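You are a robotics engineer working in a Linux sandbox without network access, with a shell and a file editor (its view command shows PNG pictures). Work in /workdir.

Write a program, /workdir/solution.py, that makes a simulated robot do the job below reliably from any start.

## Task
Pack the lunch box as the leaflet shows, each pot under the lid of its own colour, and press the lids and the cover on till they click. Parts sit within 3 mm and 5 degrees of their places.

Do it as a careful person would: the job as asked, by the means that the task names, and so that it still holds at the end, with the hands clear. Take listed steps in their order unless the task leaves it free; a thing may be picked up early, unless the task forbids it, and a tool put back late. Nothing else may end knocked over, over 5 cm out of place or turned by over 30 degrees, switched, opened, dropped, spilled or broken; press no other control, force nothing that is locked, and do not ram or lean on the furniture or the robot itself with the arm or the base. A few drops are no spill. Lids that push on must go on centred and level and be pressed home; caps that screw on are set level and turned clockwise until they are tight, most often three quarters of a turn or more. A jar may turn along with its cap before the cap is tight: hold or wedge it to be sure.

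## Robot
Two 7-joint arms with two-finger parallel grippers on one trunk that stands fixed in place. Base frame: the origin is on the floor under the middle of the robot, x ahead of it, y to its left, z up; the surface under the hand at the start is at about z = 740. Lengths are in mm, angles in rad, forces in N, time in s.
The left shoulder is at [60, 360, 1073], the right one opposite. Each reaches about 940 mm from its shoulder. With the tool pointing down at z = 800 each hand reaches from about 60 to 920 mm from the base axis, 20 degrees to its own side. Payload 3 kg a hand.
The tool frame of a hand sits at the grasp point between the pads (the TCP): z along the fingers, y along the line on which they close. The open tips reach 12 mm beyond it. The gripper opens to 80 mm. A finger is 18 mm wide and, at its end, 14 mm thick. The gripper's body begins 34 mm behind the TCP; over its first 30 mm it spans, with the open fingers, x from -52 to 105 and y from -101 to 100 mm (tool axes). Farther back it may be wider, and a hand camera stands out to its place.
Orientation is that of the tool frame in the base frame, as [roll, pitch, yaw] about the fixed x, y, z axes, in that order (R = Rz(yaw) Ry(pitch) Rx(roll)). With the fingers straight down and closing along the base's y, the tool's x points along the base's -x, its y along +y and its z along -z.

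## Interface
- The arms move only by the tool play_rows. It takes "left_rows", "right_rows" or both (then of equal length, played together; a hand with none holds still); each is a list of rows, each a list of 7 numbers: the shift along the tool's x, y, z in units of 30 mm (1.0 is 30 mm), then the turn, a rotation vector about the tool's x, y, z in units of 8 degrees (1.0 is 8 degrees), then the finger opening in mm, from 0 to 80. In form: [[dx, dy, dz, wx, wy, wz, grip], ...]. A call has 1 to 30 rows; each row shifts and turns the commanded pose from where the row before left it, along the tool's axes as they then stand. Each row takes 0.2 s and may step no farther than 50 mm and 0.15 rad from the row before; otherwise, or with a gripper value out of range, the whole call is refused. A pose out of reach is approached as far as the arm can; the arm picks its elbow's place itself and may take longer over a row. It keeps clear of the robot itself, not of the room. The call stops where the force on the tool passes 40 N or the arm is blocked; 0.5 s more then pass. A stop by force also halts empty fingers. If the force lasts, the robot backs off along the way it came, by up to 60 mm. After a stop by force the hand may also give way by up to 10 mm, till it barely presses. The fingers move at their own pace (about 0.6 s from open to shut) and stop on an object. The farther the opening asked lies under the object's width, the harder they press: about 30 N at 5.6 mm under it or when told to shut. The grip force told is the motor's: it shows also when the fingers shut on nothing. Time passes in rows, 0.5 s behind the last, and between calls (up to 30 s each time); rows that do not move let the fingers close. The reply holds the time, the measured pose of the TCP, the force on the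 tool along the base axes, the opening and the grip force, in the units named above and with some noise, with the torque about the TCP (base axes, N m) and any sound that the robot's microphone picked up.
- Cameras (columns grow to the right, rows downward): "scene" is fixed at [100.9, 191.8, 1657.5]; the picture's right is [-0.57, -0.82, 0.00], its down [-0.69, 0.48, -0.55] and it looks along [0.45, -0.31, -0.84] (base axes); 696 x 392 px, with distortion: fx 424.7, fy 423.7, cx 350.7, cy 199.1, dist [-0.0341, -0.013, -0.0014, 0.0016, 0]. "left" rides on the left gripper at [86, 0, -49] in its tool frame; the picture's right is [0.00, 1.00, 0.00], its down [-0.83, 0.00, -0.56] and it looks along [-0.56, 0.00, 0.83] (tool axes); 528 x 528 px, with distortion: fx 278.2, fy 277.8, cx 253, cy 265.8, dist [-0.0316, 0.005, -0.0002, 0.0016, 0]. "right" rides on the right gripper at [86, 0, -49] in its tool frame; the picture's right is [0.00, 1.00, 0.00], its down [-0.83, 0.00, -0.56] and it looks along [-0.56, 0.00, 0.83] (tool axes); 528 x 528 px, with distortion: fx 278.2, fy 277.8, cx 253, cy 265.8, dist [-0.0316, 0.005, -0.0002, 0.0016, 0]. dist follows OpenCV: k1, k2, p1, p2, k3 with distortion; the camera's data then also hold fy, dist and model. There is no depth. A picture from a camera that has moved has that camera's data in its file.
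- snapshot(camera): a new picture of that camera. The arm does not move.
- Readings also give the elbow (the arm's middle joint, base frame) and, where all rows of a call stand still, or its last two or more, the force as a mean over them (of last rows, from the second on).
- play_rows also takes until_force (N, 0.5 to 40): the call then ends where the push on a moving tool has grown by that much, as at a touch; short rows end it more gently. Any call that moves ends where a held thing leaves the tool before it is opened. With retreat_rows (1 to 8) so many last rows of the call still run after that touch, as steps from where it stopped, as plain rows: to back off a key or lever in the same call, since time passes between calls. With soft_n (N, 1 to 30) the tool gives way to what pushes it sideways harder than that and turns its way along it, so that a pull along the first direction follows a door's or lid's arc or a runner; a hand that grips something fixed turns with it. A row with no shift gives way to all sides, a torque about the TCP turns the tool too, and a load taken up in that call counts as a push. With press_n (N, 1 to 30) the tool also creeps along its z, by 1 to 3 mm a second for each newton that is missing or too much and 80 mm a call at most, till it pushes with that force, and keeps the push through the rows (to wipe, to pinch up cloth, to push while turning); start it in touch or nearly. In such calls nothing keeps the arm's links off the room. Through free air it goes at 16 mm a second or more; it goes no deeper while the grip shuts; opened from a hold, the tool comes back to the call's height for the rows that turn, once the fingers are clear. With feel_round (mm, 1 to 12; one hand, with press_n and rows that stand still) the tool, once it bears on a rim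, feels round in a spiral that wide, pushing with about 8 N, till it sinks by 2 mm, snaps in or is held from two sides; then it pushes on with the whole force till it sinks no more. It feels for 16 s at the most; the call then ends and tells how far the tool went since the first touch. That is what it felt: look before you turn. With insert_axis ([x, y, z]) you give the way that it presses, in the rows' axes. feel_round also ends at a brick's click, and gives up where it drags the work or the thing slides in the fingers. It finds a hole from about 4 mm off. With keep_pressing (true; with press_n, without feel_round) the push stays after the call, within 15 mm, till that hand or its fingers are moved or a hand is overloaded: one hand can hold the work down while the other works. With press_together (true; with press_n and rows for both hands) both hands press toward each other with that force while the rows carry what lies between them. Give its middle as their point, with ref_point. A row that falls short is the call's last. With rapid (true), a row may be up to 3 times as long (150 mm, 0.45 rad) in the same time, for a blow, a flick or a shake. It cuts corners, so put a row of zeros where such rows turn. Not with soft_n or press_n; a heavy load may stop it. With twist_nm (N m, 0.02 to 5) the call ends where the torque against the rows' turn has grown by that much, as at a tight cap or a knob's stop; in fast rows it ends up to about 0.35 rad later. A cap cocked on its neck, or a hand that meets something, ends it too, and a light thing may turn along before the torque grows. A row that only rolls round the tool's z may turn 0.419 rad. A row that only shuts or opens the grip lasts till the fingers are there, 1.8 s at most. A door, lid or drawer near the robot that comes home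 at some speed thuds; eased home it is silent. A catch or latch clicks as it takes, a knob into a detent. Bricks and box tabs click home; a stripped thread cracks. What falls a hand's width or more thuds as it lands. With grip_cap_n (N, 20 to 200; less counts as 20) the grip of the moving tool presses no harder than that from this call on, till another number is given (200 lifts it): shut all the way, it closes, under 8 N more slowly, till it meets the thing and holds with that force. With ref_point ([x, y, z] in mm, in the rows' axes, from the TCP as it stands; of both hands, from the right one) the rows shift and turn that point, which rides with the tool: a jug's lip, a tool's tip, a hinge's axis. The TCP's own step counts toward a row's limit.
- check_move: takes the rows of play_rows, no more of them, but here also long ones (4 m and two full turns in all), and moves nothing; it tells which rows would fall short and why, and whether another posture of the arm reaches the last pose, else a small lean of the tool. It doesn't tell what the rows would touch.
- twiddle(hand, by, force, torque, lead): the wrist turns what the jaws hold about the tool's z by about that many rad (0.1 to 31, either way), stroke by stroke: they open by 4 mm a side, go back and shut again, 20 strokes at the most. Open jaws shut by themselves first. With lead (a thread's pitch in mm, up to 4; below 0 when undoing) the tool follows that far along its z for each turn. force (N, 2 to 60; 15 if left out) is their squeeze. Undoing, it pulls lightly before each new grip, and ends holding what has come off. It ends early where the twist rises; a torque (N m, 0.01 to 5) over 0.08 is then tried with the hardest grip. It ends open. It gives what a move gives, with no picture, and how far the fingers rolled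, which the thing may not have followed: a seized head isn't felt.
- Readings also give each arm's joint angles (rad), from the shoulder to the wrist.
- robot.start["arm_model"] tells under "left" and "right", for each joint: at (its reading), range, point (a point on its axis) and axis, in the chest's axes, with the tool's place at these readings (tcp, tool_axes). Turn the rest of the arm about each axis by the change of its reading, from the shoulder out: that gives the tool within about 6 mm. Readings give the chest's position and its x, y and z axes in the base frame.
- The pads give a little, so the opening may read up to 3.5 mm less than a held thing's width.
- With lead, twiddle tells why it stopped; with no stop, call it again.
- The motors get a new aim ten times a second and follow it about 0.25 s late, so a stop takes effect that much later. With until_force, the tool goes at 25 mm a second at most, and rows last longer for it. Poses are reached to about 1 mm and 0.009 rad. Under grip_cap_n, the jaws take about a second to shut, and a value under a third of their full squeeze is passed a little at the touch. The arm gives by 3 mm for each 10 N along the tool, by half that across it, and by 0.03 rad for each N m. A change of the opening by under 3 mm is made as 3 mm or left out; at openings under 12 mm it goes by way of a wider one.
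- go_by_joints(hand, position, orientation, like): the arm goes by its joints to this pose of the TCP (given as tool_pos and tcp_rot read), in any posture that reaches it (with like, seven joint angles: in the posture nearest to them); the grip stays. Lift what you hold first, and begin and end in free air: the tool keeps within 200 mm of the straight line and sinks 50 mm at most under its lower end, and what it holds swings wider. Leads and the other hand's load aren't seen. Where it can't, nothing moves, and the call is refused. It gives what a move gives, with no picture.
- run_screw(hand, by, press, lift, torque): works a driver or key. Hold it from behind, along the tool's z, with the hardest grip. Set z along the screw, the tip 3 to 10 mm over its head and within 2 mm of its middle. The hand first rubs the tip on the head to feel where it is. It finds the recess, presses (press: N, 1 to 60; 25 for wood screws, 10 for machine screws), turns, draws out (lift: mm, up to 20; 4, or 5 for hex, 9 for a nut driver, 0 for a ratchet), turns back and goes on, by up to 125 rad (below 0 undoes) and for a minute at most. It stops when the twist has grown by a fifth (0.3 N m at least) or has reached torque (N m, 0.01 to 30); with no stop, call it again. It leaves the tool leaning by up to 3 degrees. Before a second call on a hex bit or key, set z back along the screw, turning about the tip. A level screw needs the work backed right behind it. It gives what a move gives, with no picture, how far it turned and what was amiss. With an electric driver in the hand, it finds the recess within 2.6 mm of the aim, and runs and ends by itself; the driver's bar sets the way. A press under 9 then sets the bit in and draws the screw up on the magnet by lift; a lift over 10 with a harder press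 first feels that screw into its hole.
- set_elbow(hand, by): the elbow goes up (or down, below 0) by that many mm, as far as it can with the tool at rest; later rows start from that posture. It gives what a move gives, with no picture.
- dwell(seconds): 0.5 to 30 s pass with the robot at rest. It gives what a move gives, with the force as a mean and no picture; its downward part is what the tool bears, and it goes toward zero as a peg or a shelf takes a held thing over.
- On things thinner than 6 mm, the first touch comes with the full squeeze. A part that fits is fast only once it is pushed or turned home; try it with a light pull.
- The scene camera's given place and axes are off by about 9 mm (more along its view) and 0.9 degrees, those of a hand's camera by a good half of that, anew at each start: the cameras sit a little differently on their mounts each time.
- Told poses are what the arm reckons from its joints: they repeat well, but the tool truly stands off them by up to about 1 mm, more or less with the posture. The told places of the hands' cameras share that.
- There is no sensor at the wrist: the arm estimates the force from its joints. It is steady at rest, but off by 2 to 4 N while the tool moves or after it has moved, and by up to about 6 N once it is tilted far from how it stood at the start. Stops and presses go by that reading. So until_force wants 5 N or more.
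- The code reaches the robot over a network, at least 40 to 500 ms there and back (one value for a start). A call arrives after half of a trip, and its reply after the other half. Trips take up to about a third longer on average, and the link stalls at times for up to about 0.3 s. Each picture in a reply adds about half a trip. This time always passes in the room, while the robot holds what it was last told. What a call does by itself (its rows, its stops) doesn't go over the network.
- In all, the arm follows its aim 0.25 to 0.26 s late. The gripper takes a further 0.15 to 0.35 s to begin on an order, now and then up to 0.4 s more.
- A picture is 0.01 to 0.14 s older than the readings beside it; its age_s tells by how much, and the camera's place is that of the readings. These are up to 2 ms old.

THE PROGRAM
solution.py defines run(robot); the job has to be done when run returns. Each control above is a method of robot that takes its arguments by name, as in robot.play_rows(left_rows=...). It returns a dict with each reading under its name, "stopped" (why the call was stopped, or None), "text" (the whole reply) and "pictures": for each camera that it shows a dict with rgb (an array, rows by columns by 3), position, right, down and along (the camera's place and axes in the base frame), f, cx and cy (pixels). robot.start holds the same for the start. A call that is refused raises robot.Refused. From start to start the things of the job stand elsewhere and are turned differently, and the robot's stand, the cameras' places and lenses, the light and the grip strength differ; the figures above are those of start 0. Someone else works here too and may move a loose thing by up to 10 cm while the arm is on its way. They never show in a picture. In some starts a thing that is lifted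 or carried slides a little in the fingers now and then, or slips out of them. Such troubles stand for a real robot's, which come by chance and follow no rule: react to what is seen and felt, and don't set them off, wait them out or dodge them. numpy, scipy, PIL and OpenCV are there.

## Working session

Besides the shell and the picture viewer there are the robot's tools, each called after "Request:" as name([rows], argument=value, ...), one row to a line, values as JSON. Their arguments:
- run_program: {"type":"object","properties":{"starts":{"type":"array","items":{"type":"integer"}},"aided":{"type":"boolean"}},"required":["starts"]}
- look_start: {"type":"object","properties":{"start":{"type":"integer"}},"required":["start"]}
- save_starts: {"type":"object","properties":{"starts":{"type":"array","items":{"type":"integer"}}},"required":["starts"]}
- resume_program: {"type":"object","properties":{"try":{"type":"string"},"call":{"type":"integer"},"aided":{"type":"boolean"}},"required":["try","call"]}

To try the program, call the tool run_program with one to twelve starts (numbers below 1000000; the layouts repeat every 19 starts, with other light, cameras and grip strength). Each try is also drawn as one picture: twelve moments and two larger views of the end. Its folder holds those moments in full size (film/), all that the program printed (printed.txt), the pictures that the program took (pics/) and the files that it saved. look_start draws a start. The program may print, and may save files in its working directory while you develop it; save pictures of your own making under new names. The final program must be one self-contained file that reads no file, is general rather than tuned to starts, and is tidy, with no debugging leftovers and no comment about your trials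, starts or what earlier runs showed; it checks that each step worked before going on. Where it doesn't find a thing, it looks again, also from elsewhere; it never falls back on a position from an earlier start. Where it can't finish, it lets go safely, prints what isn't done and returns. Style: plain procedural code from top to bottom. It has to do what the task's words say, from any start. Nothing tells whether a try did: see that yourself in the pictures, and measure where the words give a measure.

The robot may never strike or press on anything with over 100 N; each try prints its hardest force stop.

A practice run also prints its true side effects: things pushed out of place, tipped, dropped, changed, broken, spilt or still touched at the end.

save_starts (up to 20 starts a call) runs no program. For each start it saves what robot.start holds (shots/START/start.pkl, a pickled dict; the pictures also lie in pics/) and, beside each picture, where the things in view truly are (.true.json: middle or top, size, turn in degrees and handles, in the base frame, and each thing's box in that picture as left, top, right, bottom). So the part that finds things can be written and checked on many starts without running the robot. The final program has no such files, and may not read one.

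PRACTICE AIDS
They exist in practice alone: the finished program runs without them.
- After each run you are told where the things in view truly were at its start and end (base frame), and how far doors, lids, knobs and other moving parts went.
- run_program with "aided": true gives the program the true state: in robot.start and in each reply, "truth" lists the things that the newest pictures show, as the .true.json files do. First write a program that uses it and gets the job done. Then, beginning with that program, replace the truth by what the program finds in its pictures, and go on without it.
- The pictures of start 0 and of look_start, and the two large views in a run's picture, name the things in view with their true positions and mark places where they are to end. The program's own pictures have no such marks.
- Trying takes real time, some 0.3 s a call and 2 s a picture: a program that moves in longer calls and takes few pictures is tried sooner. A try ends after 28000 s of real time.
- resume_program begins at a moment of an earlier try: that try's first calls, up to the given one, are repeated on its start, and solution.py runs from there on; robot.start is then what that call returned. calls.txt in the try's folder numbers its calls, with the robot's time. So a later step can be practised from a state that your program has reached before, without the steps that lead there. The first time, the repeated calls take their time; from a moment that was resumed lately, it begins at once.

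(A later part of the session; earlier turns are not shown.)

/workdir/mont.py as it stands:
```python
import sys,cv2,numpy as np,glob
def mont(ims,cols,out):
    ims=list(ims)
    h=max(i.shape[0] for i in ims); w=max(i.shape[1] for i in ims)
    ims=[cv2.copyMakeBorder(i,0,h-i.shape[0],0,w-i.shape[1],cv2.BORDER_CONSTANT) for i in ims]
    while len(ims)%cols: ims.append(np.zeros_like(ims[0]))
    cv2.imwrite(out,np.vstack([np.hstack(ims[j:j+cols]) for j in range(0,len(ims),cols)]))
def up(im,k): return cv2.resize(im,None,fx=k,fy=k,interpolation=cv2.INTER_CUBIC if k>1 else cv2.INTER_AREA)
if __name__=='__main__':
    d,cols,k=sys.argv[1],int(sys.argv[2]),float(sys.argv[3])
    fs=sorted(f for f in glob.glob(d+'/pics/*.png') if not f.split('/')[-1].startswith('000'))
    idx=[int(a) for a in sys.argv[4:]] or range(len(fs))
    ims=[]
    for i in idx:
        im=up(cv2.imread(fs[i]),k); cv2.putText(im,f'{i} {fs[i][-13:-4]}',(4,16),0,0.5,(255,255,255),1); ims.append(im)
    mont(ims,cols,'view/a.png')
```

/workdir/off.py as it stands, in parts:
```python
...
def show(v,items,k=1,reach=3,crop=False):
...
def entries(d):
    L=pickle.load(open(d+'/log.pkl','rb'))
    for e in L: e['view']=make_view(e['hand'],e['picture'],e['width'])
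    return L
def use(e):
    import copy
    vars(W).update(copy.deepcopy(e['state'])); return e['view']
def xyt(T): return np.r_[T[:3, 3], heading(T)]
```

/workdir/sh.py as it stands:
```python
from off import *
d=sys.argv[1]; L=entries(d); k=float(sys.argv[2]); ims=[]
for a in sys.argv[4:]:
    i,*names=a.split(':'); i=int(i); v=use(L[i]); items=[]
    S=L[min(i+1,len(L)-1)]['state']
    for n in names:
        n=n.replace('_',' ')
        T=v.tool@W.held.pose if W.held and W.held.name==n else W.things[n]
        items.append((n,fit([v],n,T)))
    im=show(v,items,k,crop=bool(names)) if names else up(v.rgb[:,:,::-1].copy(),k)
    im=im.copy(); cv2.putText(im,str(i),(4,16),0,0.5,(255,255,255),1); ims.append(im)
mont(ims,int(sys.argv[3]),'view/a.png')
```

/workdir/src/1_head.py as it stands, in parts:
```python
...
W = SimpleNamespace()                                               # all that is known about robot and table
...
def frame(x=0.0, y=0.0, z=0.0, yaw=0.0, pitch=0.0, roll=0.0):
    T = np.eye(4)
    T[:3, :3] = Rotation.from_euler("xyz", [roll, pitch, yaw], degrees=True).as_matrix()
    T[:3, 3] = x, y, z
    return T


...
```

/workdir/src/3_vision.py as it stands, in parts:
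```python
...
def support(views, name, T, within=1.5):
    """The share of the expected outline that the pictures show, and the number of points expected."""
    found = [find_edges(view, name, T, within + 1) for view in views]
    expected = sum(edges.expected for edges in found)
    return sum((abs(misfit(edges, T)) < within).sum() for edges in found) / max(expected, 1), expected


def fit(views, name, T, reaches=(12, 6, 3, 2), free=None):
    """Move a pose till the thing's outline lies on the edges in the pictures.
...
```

View /workdir/view/a.png

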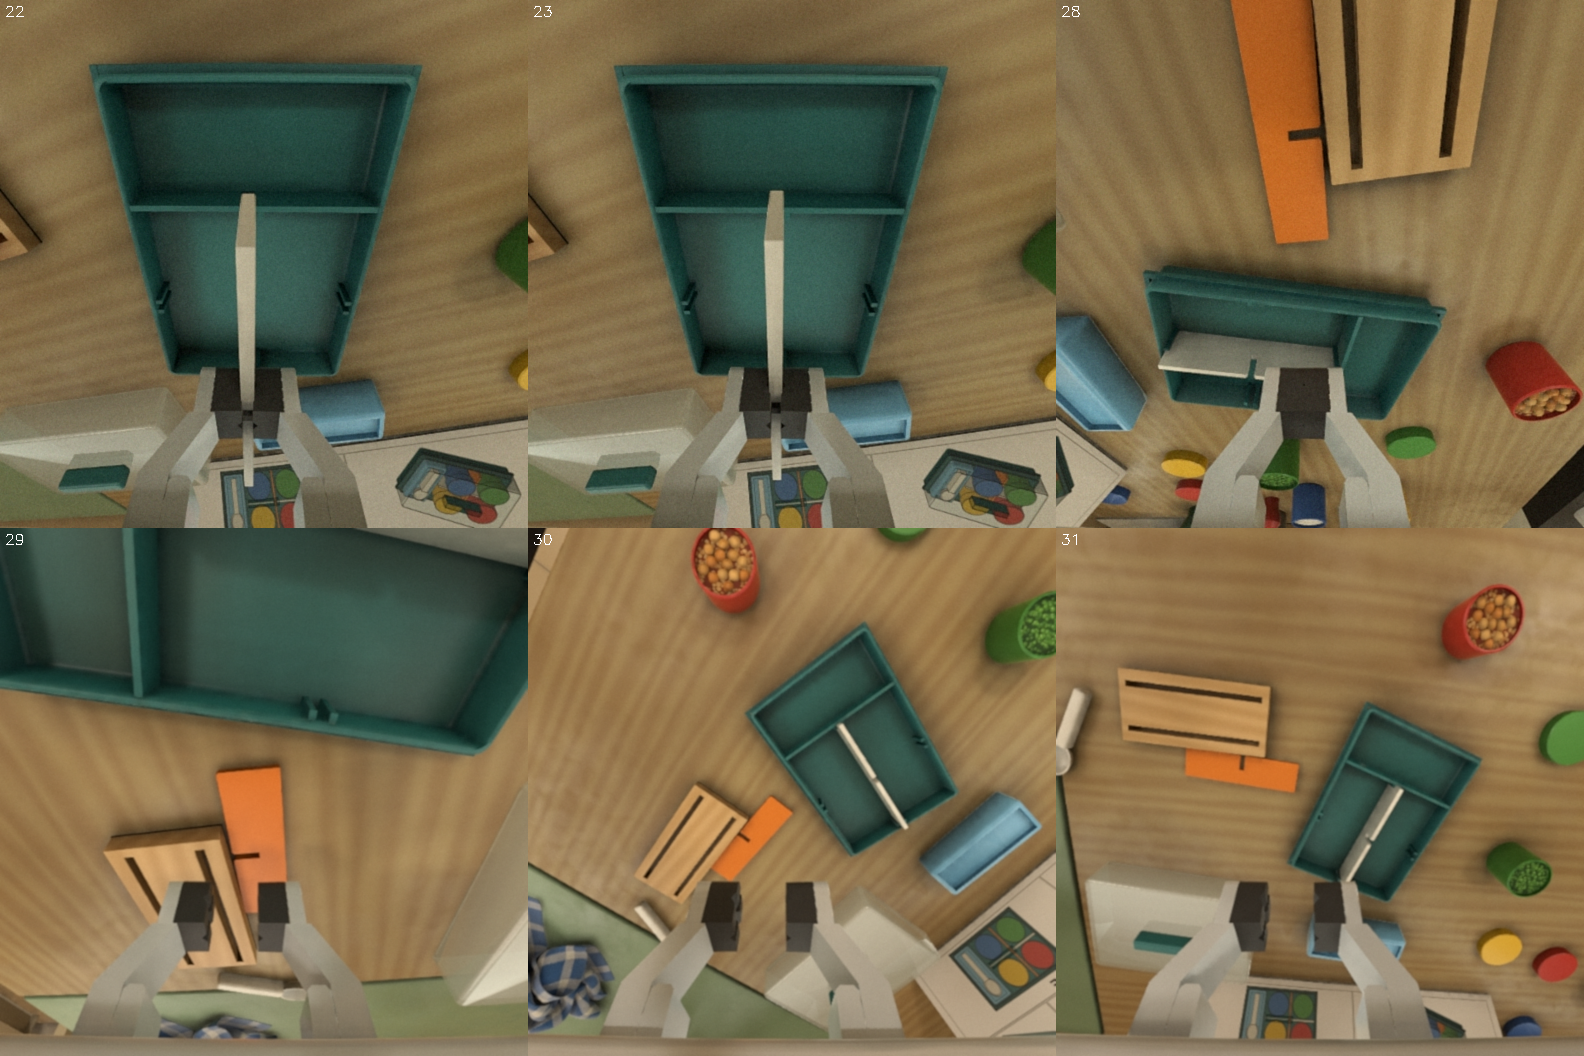

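```bash
cd /workdir && awk '/TAKE red lid/{f=1} /TAKE green lid/{f=0} f' runs/020_start32/dev.txt | grep -vE 'park|travel' | tr -s ' ' | cut -c1-150 | sed 's/(right hand)//' | head -130
```

```text
TAKE red lid left pack cost 4 slant 0 [693. 109. 740. -64.] [ 623. -168. 777. -130.]
 [267] PIC 41 take>approach>approach
SPOT red lid True 0.86/128 change [-0.31 -0.2 0. -0. ] err [ 0.59 -0.7 0. ]
 [268] take>line_up>move l n=3 pos [691.8 111.1 777.7] F [ 0.5 -0.3 1.8] w 67.6 0.2
 [269] pack>take>line_up l n=4 pos [692.4 110.9 767.7] F [ 0.8 -0.2 1.2] w 67.6 0.1
 [270] pack>take>line_up l n=4 pos [691.9 110.7 768.2] F [ 0.6 -0.8 0.4] w 67.6 0.0
 [271] pack>take>lower l n=5 pos [691.2 111.1 753.2] F [ 0.6 -0.2 1.2] w 67.6 0.0
 [272] pack>take>set_grip l n=3 pos [691.5 111. 753.1] F [ 1.8 -0.2 0.9] w 54.9 35.0
 [273] pack>rise>move l n=7 pos [692. 110.8 777.5] F [ 0.1 -1.8 -0.2] w 54.9 35.1
 [277] PIC 42 pack>insert
HOLD red lid [ 0.17 0.22 0. -0. ] 0.85/100 true [-0.2 1.6 -0.2 0. ]
SPOT box True 0.81/207 change [ 0.39 -0.71 0. 0.7 ] err [ 0.94 -1.63 0.69]
 [278] pack>insert>move l n=2 pos [ 622.7 -167. 817.6] F [0.1 2.5 0.2] w 54.9 35.1
 [279] insert>line_up>move l n=2 pos [ 623.5 -166.3 812.3] F [-1. 1.5 0.5] w 54.9 34.8
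 [280] pack>insert>line_up l n=4 pos [ 623.3 -167. 802. ] F [-0.6 0.4 0.7] w 54.9 35.0
 [281] pack>insert>line_up l n=4 pos [ 623.3 -167.6 802.6] F [1.3 0.6 0.9] w 54.9 34.9
 [282] pack>insert>line_up l n=4 pos [ 623.5 -167.4 802.8] F [ 1. -0.4 0.6] w 54.9 34.6
 [283] pack>insert>line_up l n=4 pos [ 623.4 -167.8 802.4] F [2.2 0.6 0.4] w 54.9 34.7
 [284] pack>insert>lower l n=11 pos [ 623. -167.6 798.1] F [1.8 0.2 1.4] w 54.9 34.9 stopped in row 9 (left hand): the force on the tool changed by as
red lid short by 5.2
 [285] pack>insert>move l n=5 pos [ 623.1 -168.5 816.6] F [1.4 0.4 1.3] w 54.9 35.1
 [289] PIC 43 pack>insert
HOLD red lid [0.03 0.03 0. 0. ] 0.77/99 true [0.6 1.3 0.4 0. ]
SPOT box True 0.79/206 change [-0.49 0.45 0. 0.03] err [ 0.41 -1.24 0.73]
 [290] pack>insert>move l n=2 pos [ 622.1 -167.9 817.1] F [ 1.4 -0.3 1.9] w 54.9 34.5
 [291] insert>line_up>move l n=2 pos [ 622.7 -167.9 811.3] F [ 0.5 -0.2 2. ] w 54.9 34.9
 [292] pack>insert>line_up l n=4 pos [ 623.1 -167.8 800.9] F [-0.5 1. 0.4] w 54.9 34.7
 [293] pack>insert>lower l n=9 pos [ 623. -168.1 798.4] F [0.4 0.8 1.2] w 54.9 35.0 stopped in row 8 (left hand): the force on the tool changed by as 
red lid short by 5.3
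 [294] pack>insert>move l n=5 pos [ 622.7 -168. 816.8] F [2.2 0. 1.1] w 54.9 34.8
 [298] PIC 44 pack>insert
HOLD red lid [ 0.01 -0.01 -0. -0. ] 0.79/99 true [ 0.3 1.3 -0. 0. ]
SPOT box True 0.80/211 change [ 0.29 -0.4 -0. 0.06] err [ 0.74 -1.6 0.78]
 [299] pack>insert>move l n=2 pos [ 621.7 -169.5 816.5] F [ 0.8 -1.9 -0.2] w 54.9 34.9
 [300] insert>line_up>move l n=2 pos [ 621.9 -169.6 811.6] F [ 0.4 -1.8 0.6] w 54.9 35.2
 [301] pack>insert>line_up l n=4 pos [ 622. -169.6 801.7] F [ 0.9 -1.5 0.3] w 54.9 35.4
 [302] pack>insert>line_up l n=4 pos [ 622.6 -168.7 801.3] F [ 0.7 -0.7 1.5] w 54.9 35.1
 [303] pack>insert>lower l n=10 pos [ 622.5 -168.6 798.1] F [0.7 0.3 2.2] w 54.9 35.2 stopped in row 9 (left hand): the force on the tool changed by a
red lid short by 4.9
 [304] pack>insert>move l n=5 pos [ 622.1 -169.7 817.3] F [ 0.2 -0.7 2.8] w 54.9 35.2
 [308] PIC 45 pack>insert
HOLD red lid [-0.03 0.01 -0. -0. ] 0.79/99 true [-0.4 1.3 0.2 0. ]
SPOT box True 0.75/209 change [ 0.21 0.18 0. -0.13] err [ 0.93 -1.41 0.65]
 [309] pack>insert>move l n=2 pos [ 623.8 -166.5 817.3] F [2.6 0.1 0.3] w 54.9 34.8
 [310] insert>line_up>move l n=2 pos [ 623.7 -166.5 811.5] F [2.4 0. 0.5] w 54.9 34.6
 [311] pack>insert>line_up l n=4 pos [ 623.3 -167.2 801.4] F [ 1.3 -0.8 1.6] w 54.9 34.5
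 [312] pack>insert>line_up l n=4 pos [ 624. -167.1 801.6] F [ 1.3 -0.4 2.1] w 54.9 34.4
 [313] pack>insert>lower l n=10 pos [ 624. -167.3 799. ] F [ 1. -0.9 2.6] w 54.9 35.0 stopped in row 9 (left hand): the force on the tool changed by a
red lid short by 5.8
 [314] pack>insert>move l n=5 pos [ 624.2 -166.7 816.3] F [ 1.2 -0.7 2.4] w 54.9 35.0
 [318] PIC 46 pack>insert
HOLD red lid [ 0.06 -0.02 0. -0. ] 0.55/99 true [0.2 1.3 0.2 0. ]
SPOT box True 0.80/205 change [-0.26 -0.01 -0. 0.02] err [ 0.67 -1.44 0.68]
 [319] pack>insert>move l n=2 pos [ 624.1 -168.1 816.3] F [0.8 0.3 0.9] w 54.9 34.8
 [320] insert>line_up>move l n=2 pos [ 624.1 -167.7 810.9] F [0.8 0.8 1.2] w 54.9 34.6
 [321] pack>insert>line_up l n=4 pos [ 624.3 -167.9 801.4] F [1.3 0.4 0.6] w 54.9 35.3
 [322] pack>insert>line_up l n=4 pos [ 623.4 -168.7 801. ] F [1.3 0.3 0.2] w 54.9 35.0
 [323] pack>insert>line_up l n=4 pos [ 624.2 -168.6 801.6] F [1.5 1.2 1.2] w 54.9 34.8
 [324] pack>insert>lower l n=10 pos [ 623.6 -168.9 798.8] F [0.3 1.2 1.4] w 54.9 34.4 stopped in row 9 (left hand): the force on the tool changed by a
red lid short by 5.6
 [325] pack>insert>move l n=5 pos [ 624.5 -168.1 816.9] F [ 1.4 -0.7 0.2] w 54.9 35.0
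 [329] PIC 47 pack>insert
HOLD red lid [ 0. -0.01 0. -0. ] 0.58/99 true [-0.1 2. 0.3 0. ]
SPOT box True 0.80/205 change [ 0.15 -0.53 0. -0.04] err [ 0.87 -1.95 0.64]
 [330] pack>insert>move l n=2 pos [ 622.8 -167.4 816.9] F [ 0.2 -1. 1.1] w 54.9 34.5
 [331] insert>line_up>move l n=2 pos [ 622.8 -167.3 811.4] F [-0.2 -0.1 1. ] w 54.9 35.0
 [332] pack>insert>line_up l n=4 pos [ 622.9 -167. 801.3] F [ 0.2 -0.2 1.3] w 54.9 35.1
 [333] pack>insert>line_up l n=4 pos [ 621.9 -167.7 801.4] F [0.6 1. 0. ] w 54.9 34.6
 [334] pack>insert>lower l n=10 pos [ 621.9 -167.9 792.2] F [-0.4 0.8 -0.3] w 54.9 35.1
red lid short by -0.9
 [335] fasten>press>lower l n=28 pos [ 623. -168.6 789.1] F [-0.9 2.4 2.6] w 54.9 34.9 heard: snap stopped in row 18 (left hand): the force on the too
pressed to 37.3 26 True
 [336] centre>rise>move l n=2 pos [ 622.3 -167.3 791.2] F [-0.1 1.1 -0.5] w 54.9 35.1
 [337] centre>line_up>move l n=2 pos [ 622.4 -167. 795. ] F [0.2 0.8 0.3] w 54.9 34.8
 [338] fasten>centre>line_up l n=4 pos [ 622.3 -167.3 791. ] F [0.1 0. 0. ] w 54.9 34.8
 [339] fasten>centre>line_up l n=4 pos [ 623.1 -167.2 791.3] F [0.9 0.5 0.3] w 54.9 35.0
 [340] fasten>centre>line_up l n=4 pos [ 622.7 -167.5 791. ] F [1.5 0.3 0.7] w 54.9 34.7
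 [341] fasten>centre>line_up l n=4 pos [ 622.5 -168.2 791.4] F [ 1.2 -0.5 1.6] w 54.9 34.9
 [342] fasten>centre>lower l n=3 pos [ 622.7 -167.7 789.4] F [1.1 0.3 3.7] w 54.9 34.8
 [343] fasten>let_go>set_grip l n=3 pos [ 622.8 -167.7 789.3] F [ 1.3 -0.3 2.5] w 60.8 0.2
 [344] let_go>rise>move l n=7 pos [ 622.8 -167.9 813. ] F [ 0.4 -1.4 0.7] w 60.8 0.1
 [348] PIC 48 pack>tidy>look_at_box
SPOT box True 0.91/248 change [-0.56 1.14 0. -0.59] err [0.2 0.13 0.05]
PLACED red lid [ 0.35 -0.69] 0.97/75
TAKE yellow lid right ferry cost 30 slant 12 [802. -59. 740. 21.] [486. -58. 740. 90.]
 [354] PIC 49 take>approach>approach
SPOT yellow lid True 1.00/129 change [-0.72 0.39 0. 0. ] err [ 0.71 -0.45 -0. ]
 [355] take>line_up>move r n=3 pos [800.1 -55.1 781.2] F [-0.8 -0.6 1.3] w 68.1 0.1
 [356] pack>take>line_up r n=4 pos [799.6 -55.3 771.3] F [-0.9 0.9 -0.4] w 68.1 0.1
 [357] pack>take>line_up r n=4 pos [801.1 -56.5 771.2] F [ 0.5 1.2 -2.5] w 68.1 0.1
 [358] pack>take>line_up r n=4 pos [801.5 -57. 771.6] F [-0.4 -0.5 -1.3] w 68.1 0.1
 [359] pack>take>lower r n=6 pos [801.5 -57.1 754.8] F [-0.3 -2.2 -3. ] w 68.1 0.0
 [360] pack>take>set_grip r n=3 pos [801.5 -57.2 754.6] F [-0.3 -2.2 -3. ] w 54.9 35.3
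 [361] pack>rise>move r n=7 pos [801.6 -57.2 778.7] F [-2.3 -1. -2.5] w 54.9 34.7
 [363] PIC 50 pack>put_down
LOST
TAKE yellow lid right ferry cost 30 slant 12 [801. -59. 740. 20.] [486. -58. 740. 90.]
 [367] PIC 51 take>approach>approach
SPOT yellow lid True 1.00/139 change [-7.42 1.07 -0. 0. ] err [ 0.42 -1.32 0. ]
 [368] take>line_up>move r n=3 pos [794.2 -59.9 778.7] F [ 0.6 -0.2 -1.5] w 67.6 0.0
 [369] pack>take>line_up r n=4 pos [794.6 -60. 768.2] F [-1.4 -0.4 -2.1] w 67.6 0.1
 [370] pack>take>lower r n=5 pos [794.1 -59.7 755.5] F [-0.1 -0.8 -0.5] w 67.6 0.1
 [371] pack>take>set_grip r n=3 pos [794. -59.7 755.1] F [ 0.1 -1.2 0.2] w 54.9 35.3
 [372] pack>rise>move r n=7 pos [793.7 -60.1 779.6] F [ 1.6 -2.6 -2.7] w 54.9 34.7
 [376] PIC 52 pack>put_down
HOLD yellow lid [ 0.69 -0.63 0. -0. ] 0.94/136 true [-1.5 -0.1 0.7 0. ]
 [377] put_down>line_up>move r n=2 pos [485.4 -58. 776.3] F [-0.9 -0.8 -1.3] w 54.9 34.9
 [378] pack>put_down>line_up r n=4 pos [485.6 -57.9 766.5] F [ 0.4 -0.8 -1.6] w 54.9 34.7
 [379] pack>put_down>lower r n=9 pos [485.5 -58.1 754.8] F [-0.1 -0.9 1.9] w 54.9 35.0 stopped in row 9 : the force on the tool changed by
 [380] put_down>let_go>set_grip r n=3 pos [485.5 -58.1 754.8] F [ 0.1 -0.9 1.3] w 60.8 0.1
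 [381] let_go>rise>move r n=7 pos [485.5 -57.7 778.6] F [-3.2 1.4 -2.1] w 60.8 0.1
TAKE yellow lid right pack cost 0 slant 0 [486. -59. 740. 75.] [ 688. -162. 777. 50.]
 [385] PIC 53 take>approach>approach
SPOT yellow lid True 0.99/128 change [-0.54 0.01 0. 0. ] err [ 1.16 -0.52 0. ]
 [386] take>line_up>move r n=3 pos [485.1 -58.7 777.5] F [-2.3 -0.3 -1.8] w 67.9 0.0
 [387] pack>take>line_up r n=4 pos [485.4 -59.1 767.6] F [ 1.8 -0.4 -1.5] w 67.9 0.1
 [388] pack>take>lower r n=5 pos [485.4 -59. 754.7] F [-0.2 -0.6 -0.8] w 67.9 0.0
 [389] pack>take>set_grip r n=3 pos [485.3 -59. 754.7] F [-0.2 -0.7 -0.8] w 54.6 35.3
 [390] pack>rise>move r n=7 pos [485.3 -58.7 778.2] F [ 2.2 -0.7 -1.8] w 54.6 35.0
 [394] PIC 54 pack>insert
HOLD yellow lid [ 0.05 0.07 0. -0. ] 0.56/86 true [-1.4 1.1 0.3 0. ]
SPOT box True 0.95/270 change [ 0.81 -0.67 0. 0.06] err [ 1.07 -0.47 0.11]
 [395] pack>insert>move r n=3 pos [ 687.4 -160.7 818. ] F [-0.9 -1.4 -1.6] w 54.6 34.7
 [396] insert>line_up>move r n=2 pos [ 687.5 -161.1 812.6] F [-0.3 -1.1 -1.1] w 54.6 35.0
 [397] pack>insert>line_up r n=4 pos [ 687.6 -161. 803.2] F [ 0.4 0.1 -2.4] w 54.6 34.8
 [398] pack>insert>line_up r n=4 pos [ 687.7 -161.2 802.9] F [ 0.4 -1.1 -1.7] w 54.6 35.1
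 [399] pack>insert>line_up r n=4 pos [ 687.8 -161.8 803.4] F [ 1. -1. -1.] w 54.6 34.4
 [400] pack>insert>lower r n=10 pos [ 688. -161.6 793.4] F [-0.5 -1. -1.2] w 54.6 34.8
yellow lid short by -1.3
 [401] fasten>press>lower r n=28 pos [ 688.4 -160.8 789.3] F [ 1.3 -0.4 0.2] w 54.3 33.8 heard: snap stopped in row 20 : the force on the 
```

```bash
cd /workdir && grep -B4 -A3 'left the tool' runs/020_start32/dev.txt | tr -s ' ' | cut -c1-170; sed -n '360,364p' runs/020_start32/calls.txt | cut -c1-200; sed -n '146,150p' runs/020_start22/calls.txt | cut -c1-200; grep -l 'left the tool' runs/*/dev.txt; awk '/TAKE spoon/{f=1} f' runs/020_start32/dev.txt | grep -vE 'park|travel|line_up' | tr -s ' ' | cut -c1-150 | head -40
```

```text
 [358] pack>take>line_up r n=4 pos [801.5 -57. 771.6] F [-0.4 -0.5 -1.3] w 68.1 0.1
 [359] pack>take>lower r n=6 pos [801.5 -57.1 754.8] F [-0.3 -2.2 -3. ] w 68.1 0.0
 [360] pack>take>set_grip r n=3 pos [801.5 -57.2 754.6] F [-0.3 -2.2 -3. ] w 54.9 35.3
 [361] pack>rise>move r n=7 pos [801.6 -57.2 778.7] F [-2.3 -1. -2.5] w 54.9 34.7
 [362] put_down>travel>move r n=3 pos [801.3 -56.9 814. ] F [ 0.7 -1.2 -1.5] w 44.7 0.1 stopped in row 3 (right hand): the held thing left the tool; the commanded pose is
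 [363] PIC 50 pack>put_down
LOST
TAKE yellow lid right ferry cost 30 slant 12 [801. -59. 740. 20.] [486. -58. 740. 90.]
--
 [516] pack>take>lower r n=4 pos [ 554.2 -526.3 758.3] F [ 0. -0.6 -0.4] w 24.2 0.0
 [517] pack>take>set_grip r n=3 pos [ 554.3 -526.3 758.2] F [ 0. -0.6 -0.4] w 11.2 35.1
 [518] pack>rise>move r n=7 pos [ 553.7 -525.9 782.5] F [ 0.1 -0.2 -1.8] w 11.2 35.5
 [519] insert>travel>move r n=3 pos [ 554.1 -526.8 830.4] F [ 0.3 -0.9 -2.1] w 11.2 34.7
 [520] insert>travel>move r n=13 pos [ 647.3 -290. 829.7] F [ 0. -0.1 -2.2] w 0.0 26.4 stopped in row 9 (right hand): the held thing left the tool; the commanded pose is 
 [521] PIC 66 pack>insert
LOST
TAKE spoon right ferry cost 52 slant 12 [ 648. -289. 740. 73.] [486. -58. 740. 90.]
360 596.6 s play_rows
361 598.5 s play_rows
362 599.7 s play_rows
363 599.8 s snapshot
364 601.6 s play_rows
146 264.6 s play_rows
147 266.6 s play_rows
148 267.8 s play_rows
149 269.2 s play_rows
150 269.4 s snapshot
runs/020_start22/dev.txt
runs/020_start32/dev.txt
TAKE spoon right pack cost 0 slant 0 [ 557. -525. 740. 16.] [ 751. -189. 772. 95.]
 [513] PIC 65 take>approach>approach
SPOT spoon True 1.00/147 change [-0.12 -0.31 0. -0.13] err [ 1.22 -0.57 0.19]
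 [516] pack>take>lower r n=4 pos [ 554.2 -526.3 758.3] F [ 0. -0.6 -0.4] w 24.2 0.0
 [517] pack>take>set_grip r n=3 pos [ 554.3 -526.3 758.2] F [ 0. -0.6 -0.4] w 11.2 35.1
 [518] pack>rise>move r n=7 pos [ 553.7 -525.9 782.5] F [ 0.1 -0.2 -1.8] w 11.2 35.5
 [521] PIC 66 pack>insert
LOST
TAKE spoon right ferry cost 52 slant 12 [ 648. -289. 740. 73.] [486. -58. 740. 90.]
 [525] PIC 67 take>approach>approach
SPOT spoon False 0.09/123 change [-0. 0. 0. 0.] err [15.65 41.28 9.72]
 [529] PIC 68 approach>approach>search
 [533] PIC 69 approach>approach>search
TAKE spoon right pack cost 1 slant 0 [ 632. -330. 740. 63.] [ 751. -189. 772. 95.]
 [537] PIC 70 take>approach>approach
SPOT spoon True 0.93/146 change [-0. -0.41 0. 0.08] err [ 0.77 -0.67 -0.17]
 [540] pack>take>lower r n=4 pos [ 631.1 -332.9 758.8] F [ 1.2 -0.7 -1.3] w 23.9 0.3
 [541] pack>take>set_grip r n=3 pos [ 631.1 -333. 758.7] F [ 1.2 -0.7 -1.3] w 11.2 35.0
 [542] pack>rise>move r n=7 pos [ 630.6 -332.7 782.8] F [-1.1 -1. -2.6] w 11.2 35.2
 [546] PIC 71 pack>insert
HOLD spoon [-0.15 -0.48 -0. -0.13] 0.96/71 true [-0.9 -0.1 0.5 0. ]
SPOT box True 0.93/201 change [ 0.26 -0.07 0. -0.02] err [ 0.65 -1.4 0.06]
 [547] pack>insert>move r n=4 pos [ 749.7 -191.1 822.8] F [-0.3 -1.6 -1.3] w 11.2 35.1
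 [551] pack>insert>lower r n=10 pos [ 750.8 -191.1 791.5] F [ 0. -2.6 1.9] w 11.2 34.9
spoon short by 0.7
 [552] pack>let_go>set_grip r n=3 pos [ 750.7 -191.1 791.6] F [ 1. -2.1 -2.3] w 18.2 0.1
 [553] let_go>rise>move r n=6 pos [ 750.1 -190.4 808.4] F [ 1.1 -0.1 -2.2] w 18.2 0.1
 [557] PIC 72 pack>tidy>look_at_box
SPOT box True 0.91/195 change [-0.11 -0.05 -0. 0.04] err [ 0.54 -1.47 0.1 ]
PLACED spoon [ 0.6 -1.15] 0.78/92
 [561] PIC 73 pack>tidy>look_at_box
SPOT box True 0.93/195 change [ 0.06 -0.03 -0. -0.02] err [ 0.6 -1.49 0.09]
PLACED red lid [0.26 0.28] 0.80/60
PLACED yellow lid [-0.71 -0.04] 0.89/71
PLACED green lid [-1.37 0.31] 0.62/105
PLACED blue lid [-1.28 -0.17] 0.98/111
PLACED spoon [ 0.66 -1.11] 0.79/92
TAKE cover right pack cost 1 slant 0 [ 758. -392. 740. 85.] [ 686. -194. 757. 5.]
 [565] PIC 74 take>approach>approach
SPOT cover True 1.00/110 change [0.14 0.06 0. 0.27] err [ 0.99 -0.85 -0.37]
```

```bash
cd /workdir && python3 sh.py runs/020_start32 2 3 42:red_lid:box 44:red_lid:box 46:red_lid:box 54:yellow_lid:box 48:red_lid:box 41:red_lid
```

```text
(no output)
```

View /workdir/view/a.png

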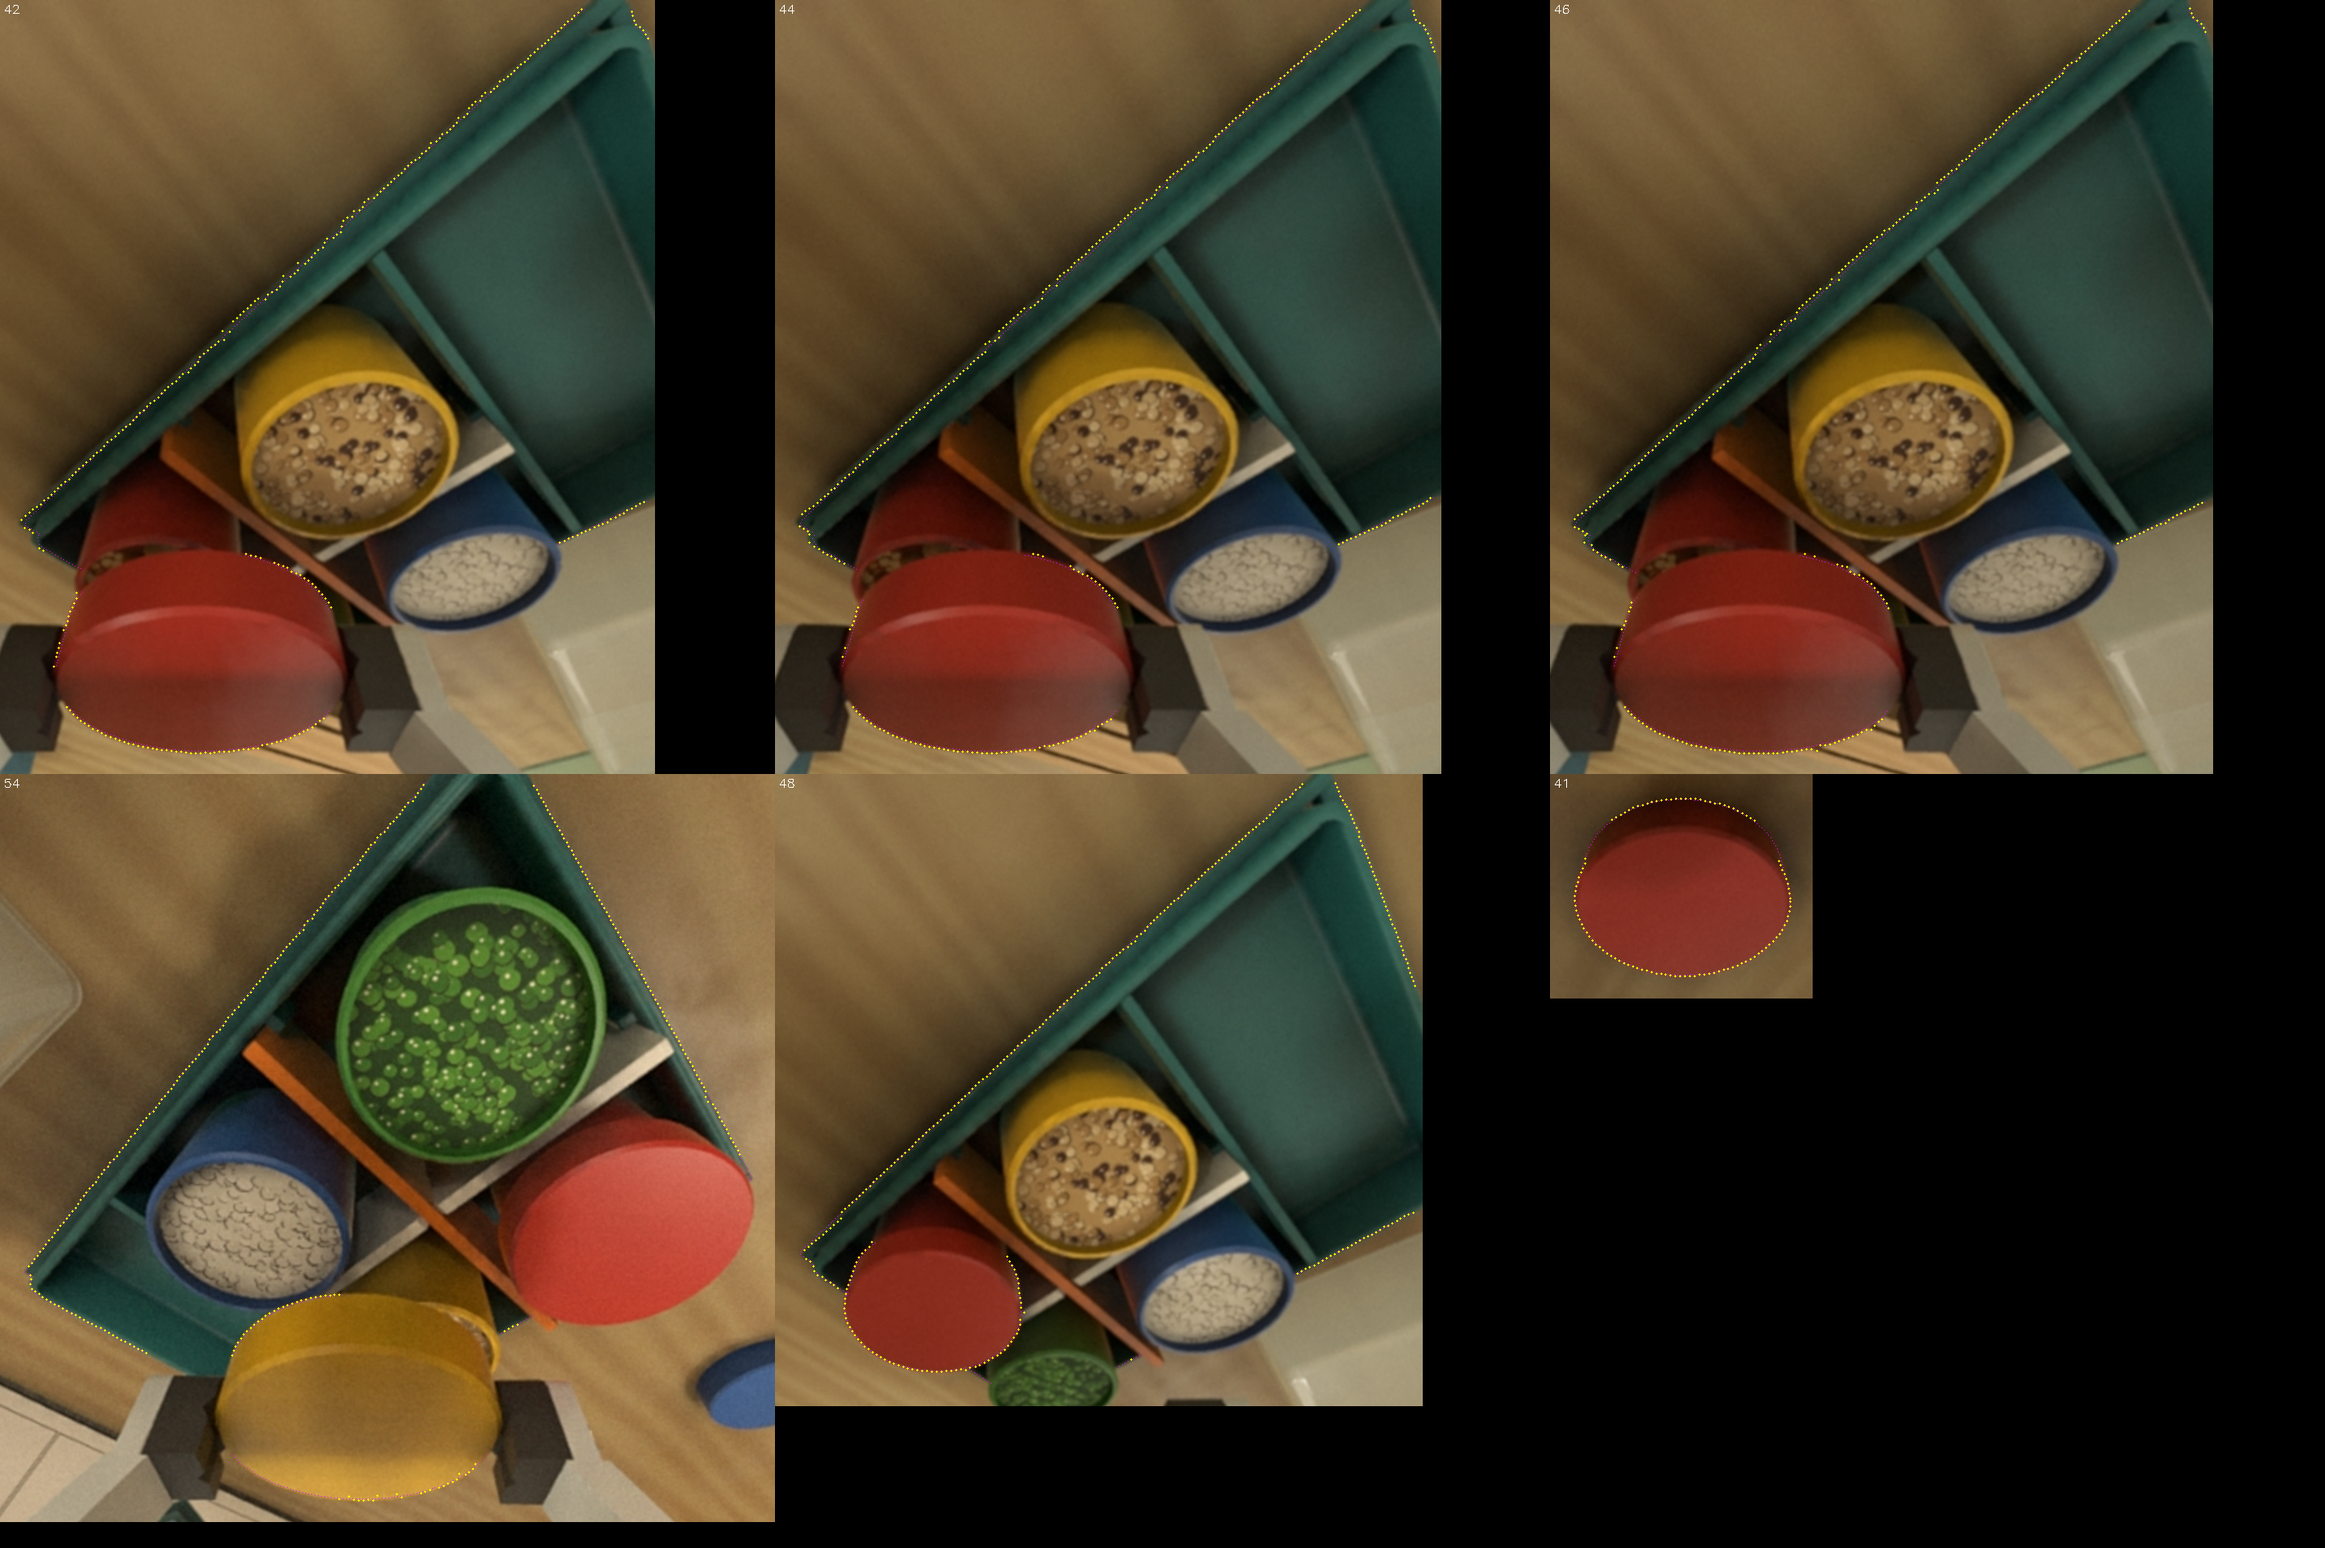

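```bash
cd /workdir && cat > t19.py <<'EOF'
from off import *
ims=[]
for d in sys.argv[1:]:
    L=entries(d); V=[e['view'] for e in L]; views=V[:9]
    use(L[21]); T=W.things['white divider']; W.things={'box':W.things['box']}
    TR={}
    for e in L[:21]:
        for t in e['truth'] or []: TR.setdefault(t['name'],t)
    t=TR['white divider']; T0=fit(views,'white divider',frame(*t['centre'][:2],744,t['yaw']),(5,3))
    for P in (T,T0):
        s=[support([v],'white divider',P,2) for v in views]
        print(xyt(P),support(views,'white divider',P,2),[(round(float(a),2),b) for a,b in s])
        for i in np.argsort([-b for a,b in s])[:2]:
            if s[i][1]: ims.append(show(views[i],[('white divider',P)],3,crop=True))
mont(ims,4,'view/a.png')
EOF
python3 t19.py runs/020_start33 runs/020_start37
```

```text
[ 469.08 -952.43  744.    -91.99] (np.float64(0.8985507246376812), 69) [(0.0, 0), (0.0, 0), (0.0, 0), (0.0, 0), (0.9, 69), (0.0, 0), (0.0, 0), (0.0, 0), (0.0, 0)]
[ 560.79 -356.12  744.    -79.53] (np.float64(0.6171284634760705), 397) [(0.0, 0), (0.0, 0), (0.0, 0), (0.0, 0), (0.47, 40), (0.62, 76), (0.51, 106), (0.49, 97), (0.99, 78)]
[ 406.77 -949.5   744.    -92.25] (np.float64(0.746268656716418), 67) [(0.0, 0), (0.0, 0), (0.0, 0), (0.0, 0), (0.75, 67), (0.0, 0), (0.0, 0), (0.0, 0), (0.0, 0)]
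[ 552.75 -366.88  744.    -96.18] (np.float64(0.6809651474530831), 373) [(0.0, 0), (0.0, 0), (0.0, 0), (0.0, 0), (0.55, 47), (0.62, 74), (0.9, 84), (0.63, 89), (0.63, 79)]
```

View /workdir/view/a.png

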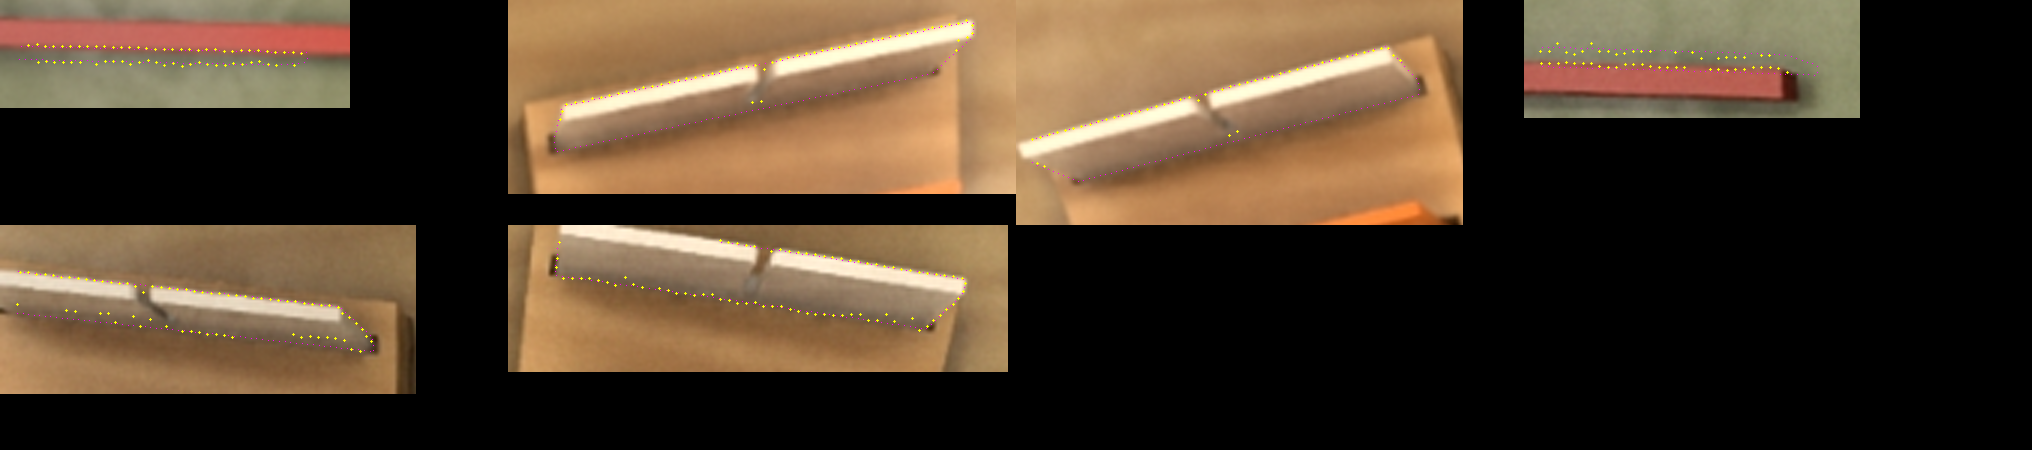

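```bash
cd /workdir && f(){ awk -v a="$2" -v b="$3" '$0~a{f=1} $0~b{f=0} f' runs/020_start$1/dev.txt | grep -vE 'park|PIC' | awk '!/line_up|travel/ || /stopped/' | tr -s ' ' | sed -E 's/\((left|right) hand\): the force on the tool//; s/; the commanded.*//' | cut -c1-150; echo; }; f 20 'TAKE blue lid left drag' 'TAKE blue lid right'; f 24 'TAKE blue lid left drag' 'HOLD blue lid';  f 29 'TAKE blue lid left ferry' 'HOLD blue lid'; f 33 'TAKE green lid left ferry' 'HOLD green lid';  f 37 'TAKE green lid left ferry' 'HOLD green lid'; f 33 'TAKE ice pack right ferry' 'HOLD ice'
```

```text
TAKE blue lid left drag cost 83 slant 28 [ 896. 145. 740. -120.] [ 816. 145. 740. -120.]
 [353] approach>rise>move l n=8 pos [ 888.1 138. 1071.3] F [0.2 0. 0.4] w 0.0 14.9
TAKE blue lid left drag cost 84 slant 28 [896. 145. 740. 60.] [816. 145. 740. 60.]
SPOT blue lid True 0.95/108 change [-1.02 0.7 0. 0. ] err [0.2 0.06 0. ]
 [359] pack>drag>move l n=5 pos [889.6 142. 777.3] F [ 0.9 -0.6 0.7] w 0.0 14.9
 [360] pack>drag>lower l n=14 pos [890.7 142.1 768.2] F [-1.5 -1.2 6.6] w 0.0 14.6
 [361] drag>rise>move l n=6 pos [889.7 142.1 805. ] F [ 0.5 -1.9 0. ] w 0.0 14.9
TAKE blue lid left ferry cost 71 slant 31 [895. 144. 740. -30.] [510. -82. 740. -90.]
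SPOT blue lid True 0.97/118 change [-0.1 -0.61 0. 0. ] err [-0.18 -0.42 0. ]
 [368] pack>take>lower l n=6 pos [893.1 145.5 757.2] F [ 0.2 -1.3 0.8] w 67.3 0.1
 [369] pack>take>set_grip l n=3 pos [893.2 145.7 757.3] F [-0.5 -0.5 0.7] w 54.5 27.8
 [370] pack>rise>move l n=7 pos [893.6 145. 780.7] F [ 0.3 -0.8 1. ] w 54.5 27.9
HOLD blue lid [-0.27 1.34 -0. 0. ] 0.42/112 true [-0.2 -0.8 -0.3 0. ]
 [377] pack>put_down>lower l n=10 pos [510.5 -81.1 757.8] F [ 1. -0.9 3.3] w 54.5 28.2
 [378] put_down>let_go>set_grip l n=3 pos [510.6 -81. 755.6] F [-0.7 -1.2 1.6] w 60.6 0.0
 [379] let_go>rise>move l n=7 pos [510. -81.1 779.4] F [ 0.8 -1.9 0.2] w 60.6 0.0

TAKE blue lid left drag cost 77 slant 18 [877. 287. 740. 75.] [815. 235. 740. 75.]
SPOT blue lid True 0.98/95 change [0.51 0.69 0. 0. ] err [ 0.12 0.23 -0. ]
 [404] pack>drag>move l n=5 pos [876.1 278.5 775.6] F [ 1.4 -1.4 -0.7] w 0.0 29.9
 [405] pack>drag>lower l n=13 pos [876.4 278.3 767.4] F [ 1.9 -1.7 1.4] w 0.0 29.5 stopped in row 13  changed by as much as was asked
 [406] pack>drag>move l n=2 pos [876.5 278.3 767.1] F [ 1.7 -2. 2.4] w 0.0 29.4
 [407] pack>drag>move l n=22 pos [813.5 227.8 767. ] F [2.5 1.5 4. ] w 0.0 29.3
 [408] drag>rise>move l n=6 pos [813.5 228.3 805. ] F [ 2.4 -0.7 -0.8] w 0.0 29.6
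TAKE blue lid left pack cost 4 slant 0 [813. 237. 740. -60.] [646. -18. 777. -47.]
SPOT blue lid True 0.99/112 change [ 3.7 10.21 0. -0. ] err [ 0.83 -0.43 -0. ]
 [417] pack>take>lower l n=5 pos [823.5 239.1 753.5] F [ 1. -1.4 0.5] w 67.6 0.0
 [418] pack>take>set_grip l n=3 pos [823.6 239.3 753.6] F [ 1. -1.3 0.8] w 54.5 41.2
 [419] pack>rise>move l n=7 pos [823. 239.7 777.1] F [ 1.2 -1. 0.7] w 54.5 41.3

TAKE blue lid left ferry cost 50 slant 24 [858. 82. 740. -33.] [510. -82. 740. -90.]
 [411] approach>rise>move l n=8 pos [ 854.4 80. 1068.9] F [ 0.1 -0.3 -1.6] w 67.8 0.0
TAKE blue lid left ferry cost 62 slant 34 [858. 82. 740. 162.] [486. -82. 740. -90.]
SPOT blue lid True 0.94/128 change [0.44 0.71 0. 0. ] err [ 1.17 -0.62 -0. ]
 [418] pack>take>lower l n=5 pos [854.6 82.9 757. ] F [ 0.7 -1.1 0.6] w 67.8 0.0
 [419] pack>take>set_grip l n=3 pos [854.5 82.8 756.6] F [ 0.6 -1.3 0.7] w 54.5 32.1
 [420] pack>rise>move l n=7 pos [854.5 83.3 780.7] F [ 0.6 -1.7 -1.8] w 54.5 31.8

TAKE green lid left ferry cost 44 slant 24 [839. 28. 740. -31.] [462. -34. 740. -90.]
 [513] approach>rise>move l n=8 pos [835.7 27.5 841.6] F [ 0.2 -1. 1.7] w 67.5 0.1
TAKE green lid left ferry cost 44 slant 24 [839. 28. 740. -1.] [462. -34. 740. -90.]
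SPOT green lid True 0.87/135 change [0.89 0.53 0. 0. ] err [ 0.73 0.7 -0. ]
 [520] pack>take>lower l n=5 pos [840.5 28.7 756.5] F [-1.7 1.2 2.1] w 67.5 0.1
 [521] pack>take>set_grip l n=3 pos [840.4 28.5 756.5] F [-1.8 1.2 2.2] w 54.9 34.1
 [522] pack>rise>move l n=7 pos [840.5 28.3 780.9] F [1.4 0.4 0.4] w 54.9 33.6

TAKE green lid left ferry cost 148 slant 34 [900. 139. 740. 159.] [510. -34. 740. -90.]
 [412] approach>rise>move l n=8 pos [895. 137.2 843. ] F [-0.7 -0.7 -1.8] w 67.5 0.1
TAKE green lid left ferry cost 228 slant 34 [900. 139. 740. 159.] [510. -34. 740. -90.]
SPOT green lid True 0.90/119 change [-0.17 -0.1 0. -0. ] err [ 1.27 -0.62 -0. ]
 [419] pack>take>lower l n=5 pos [898.7 139.6 756.3] F [ 1.6 -1.4 -1.7] w 67.5 0.2
 [420] pack>take>set_grip l n=3 pos [898.8 139.7 756.3] F [ 1.7 -1.4 -1.6] w 54.0 32.8
 [421] pack>rise>move l n=7 pos [898.3 139.8 780.5] F [-0.7 -1.8 -1.9] w 54.0 33.0

TAKE ice pack right ferry cost 106 slant 24 [ 723. -303. 740. 89.] [438. -10. 740. 90.]
SPOT ice pack True 0.91/245 change [ 0.54 -0.18 0. 0.08] err [ 0.25 0.65 -0.25]
 [618] pack>take>lower r n=4 pos [ 722.4 -302.2 781.1] F [2.2 1. 2.2] w 58.5 0.0
 [619] pack>take>set_grip r n=3 pos [ 722.4 -302.3 781.3] F [2.8 0.7 2.5] w 46.2 34.0
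 [620] pack>rise>move r n=7 pos [ 722.7 -302.2 805.2] F [ 2.9 -0.3 -1.1] w 46.2 33.6
```

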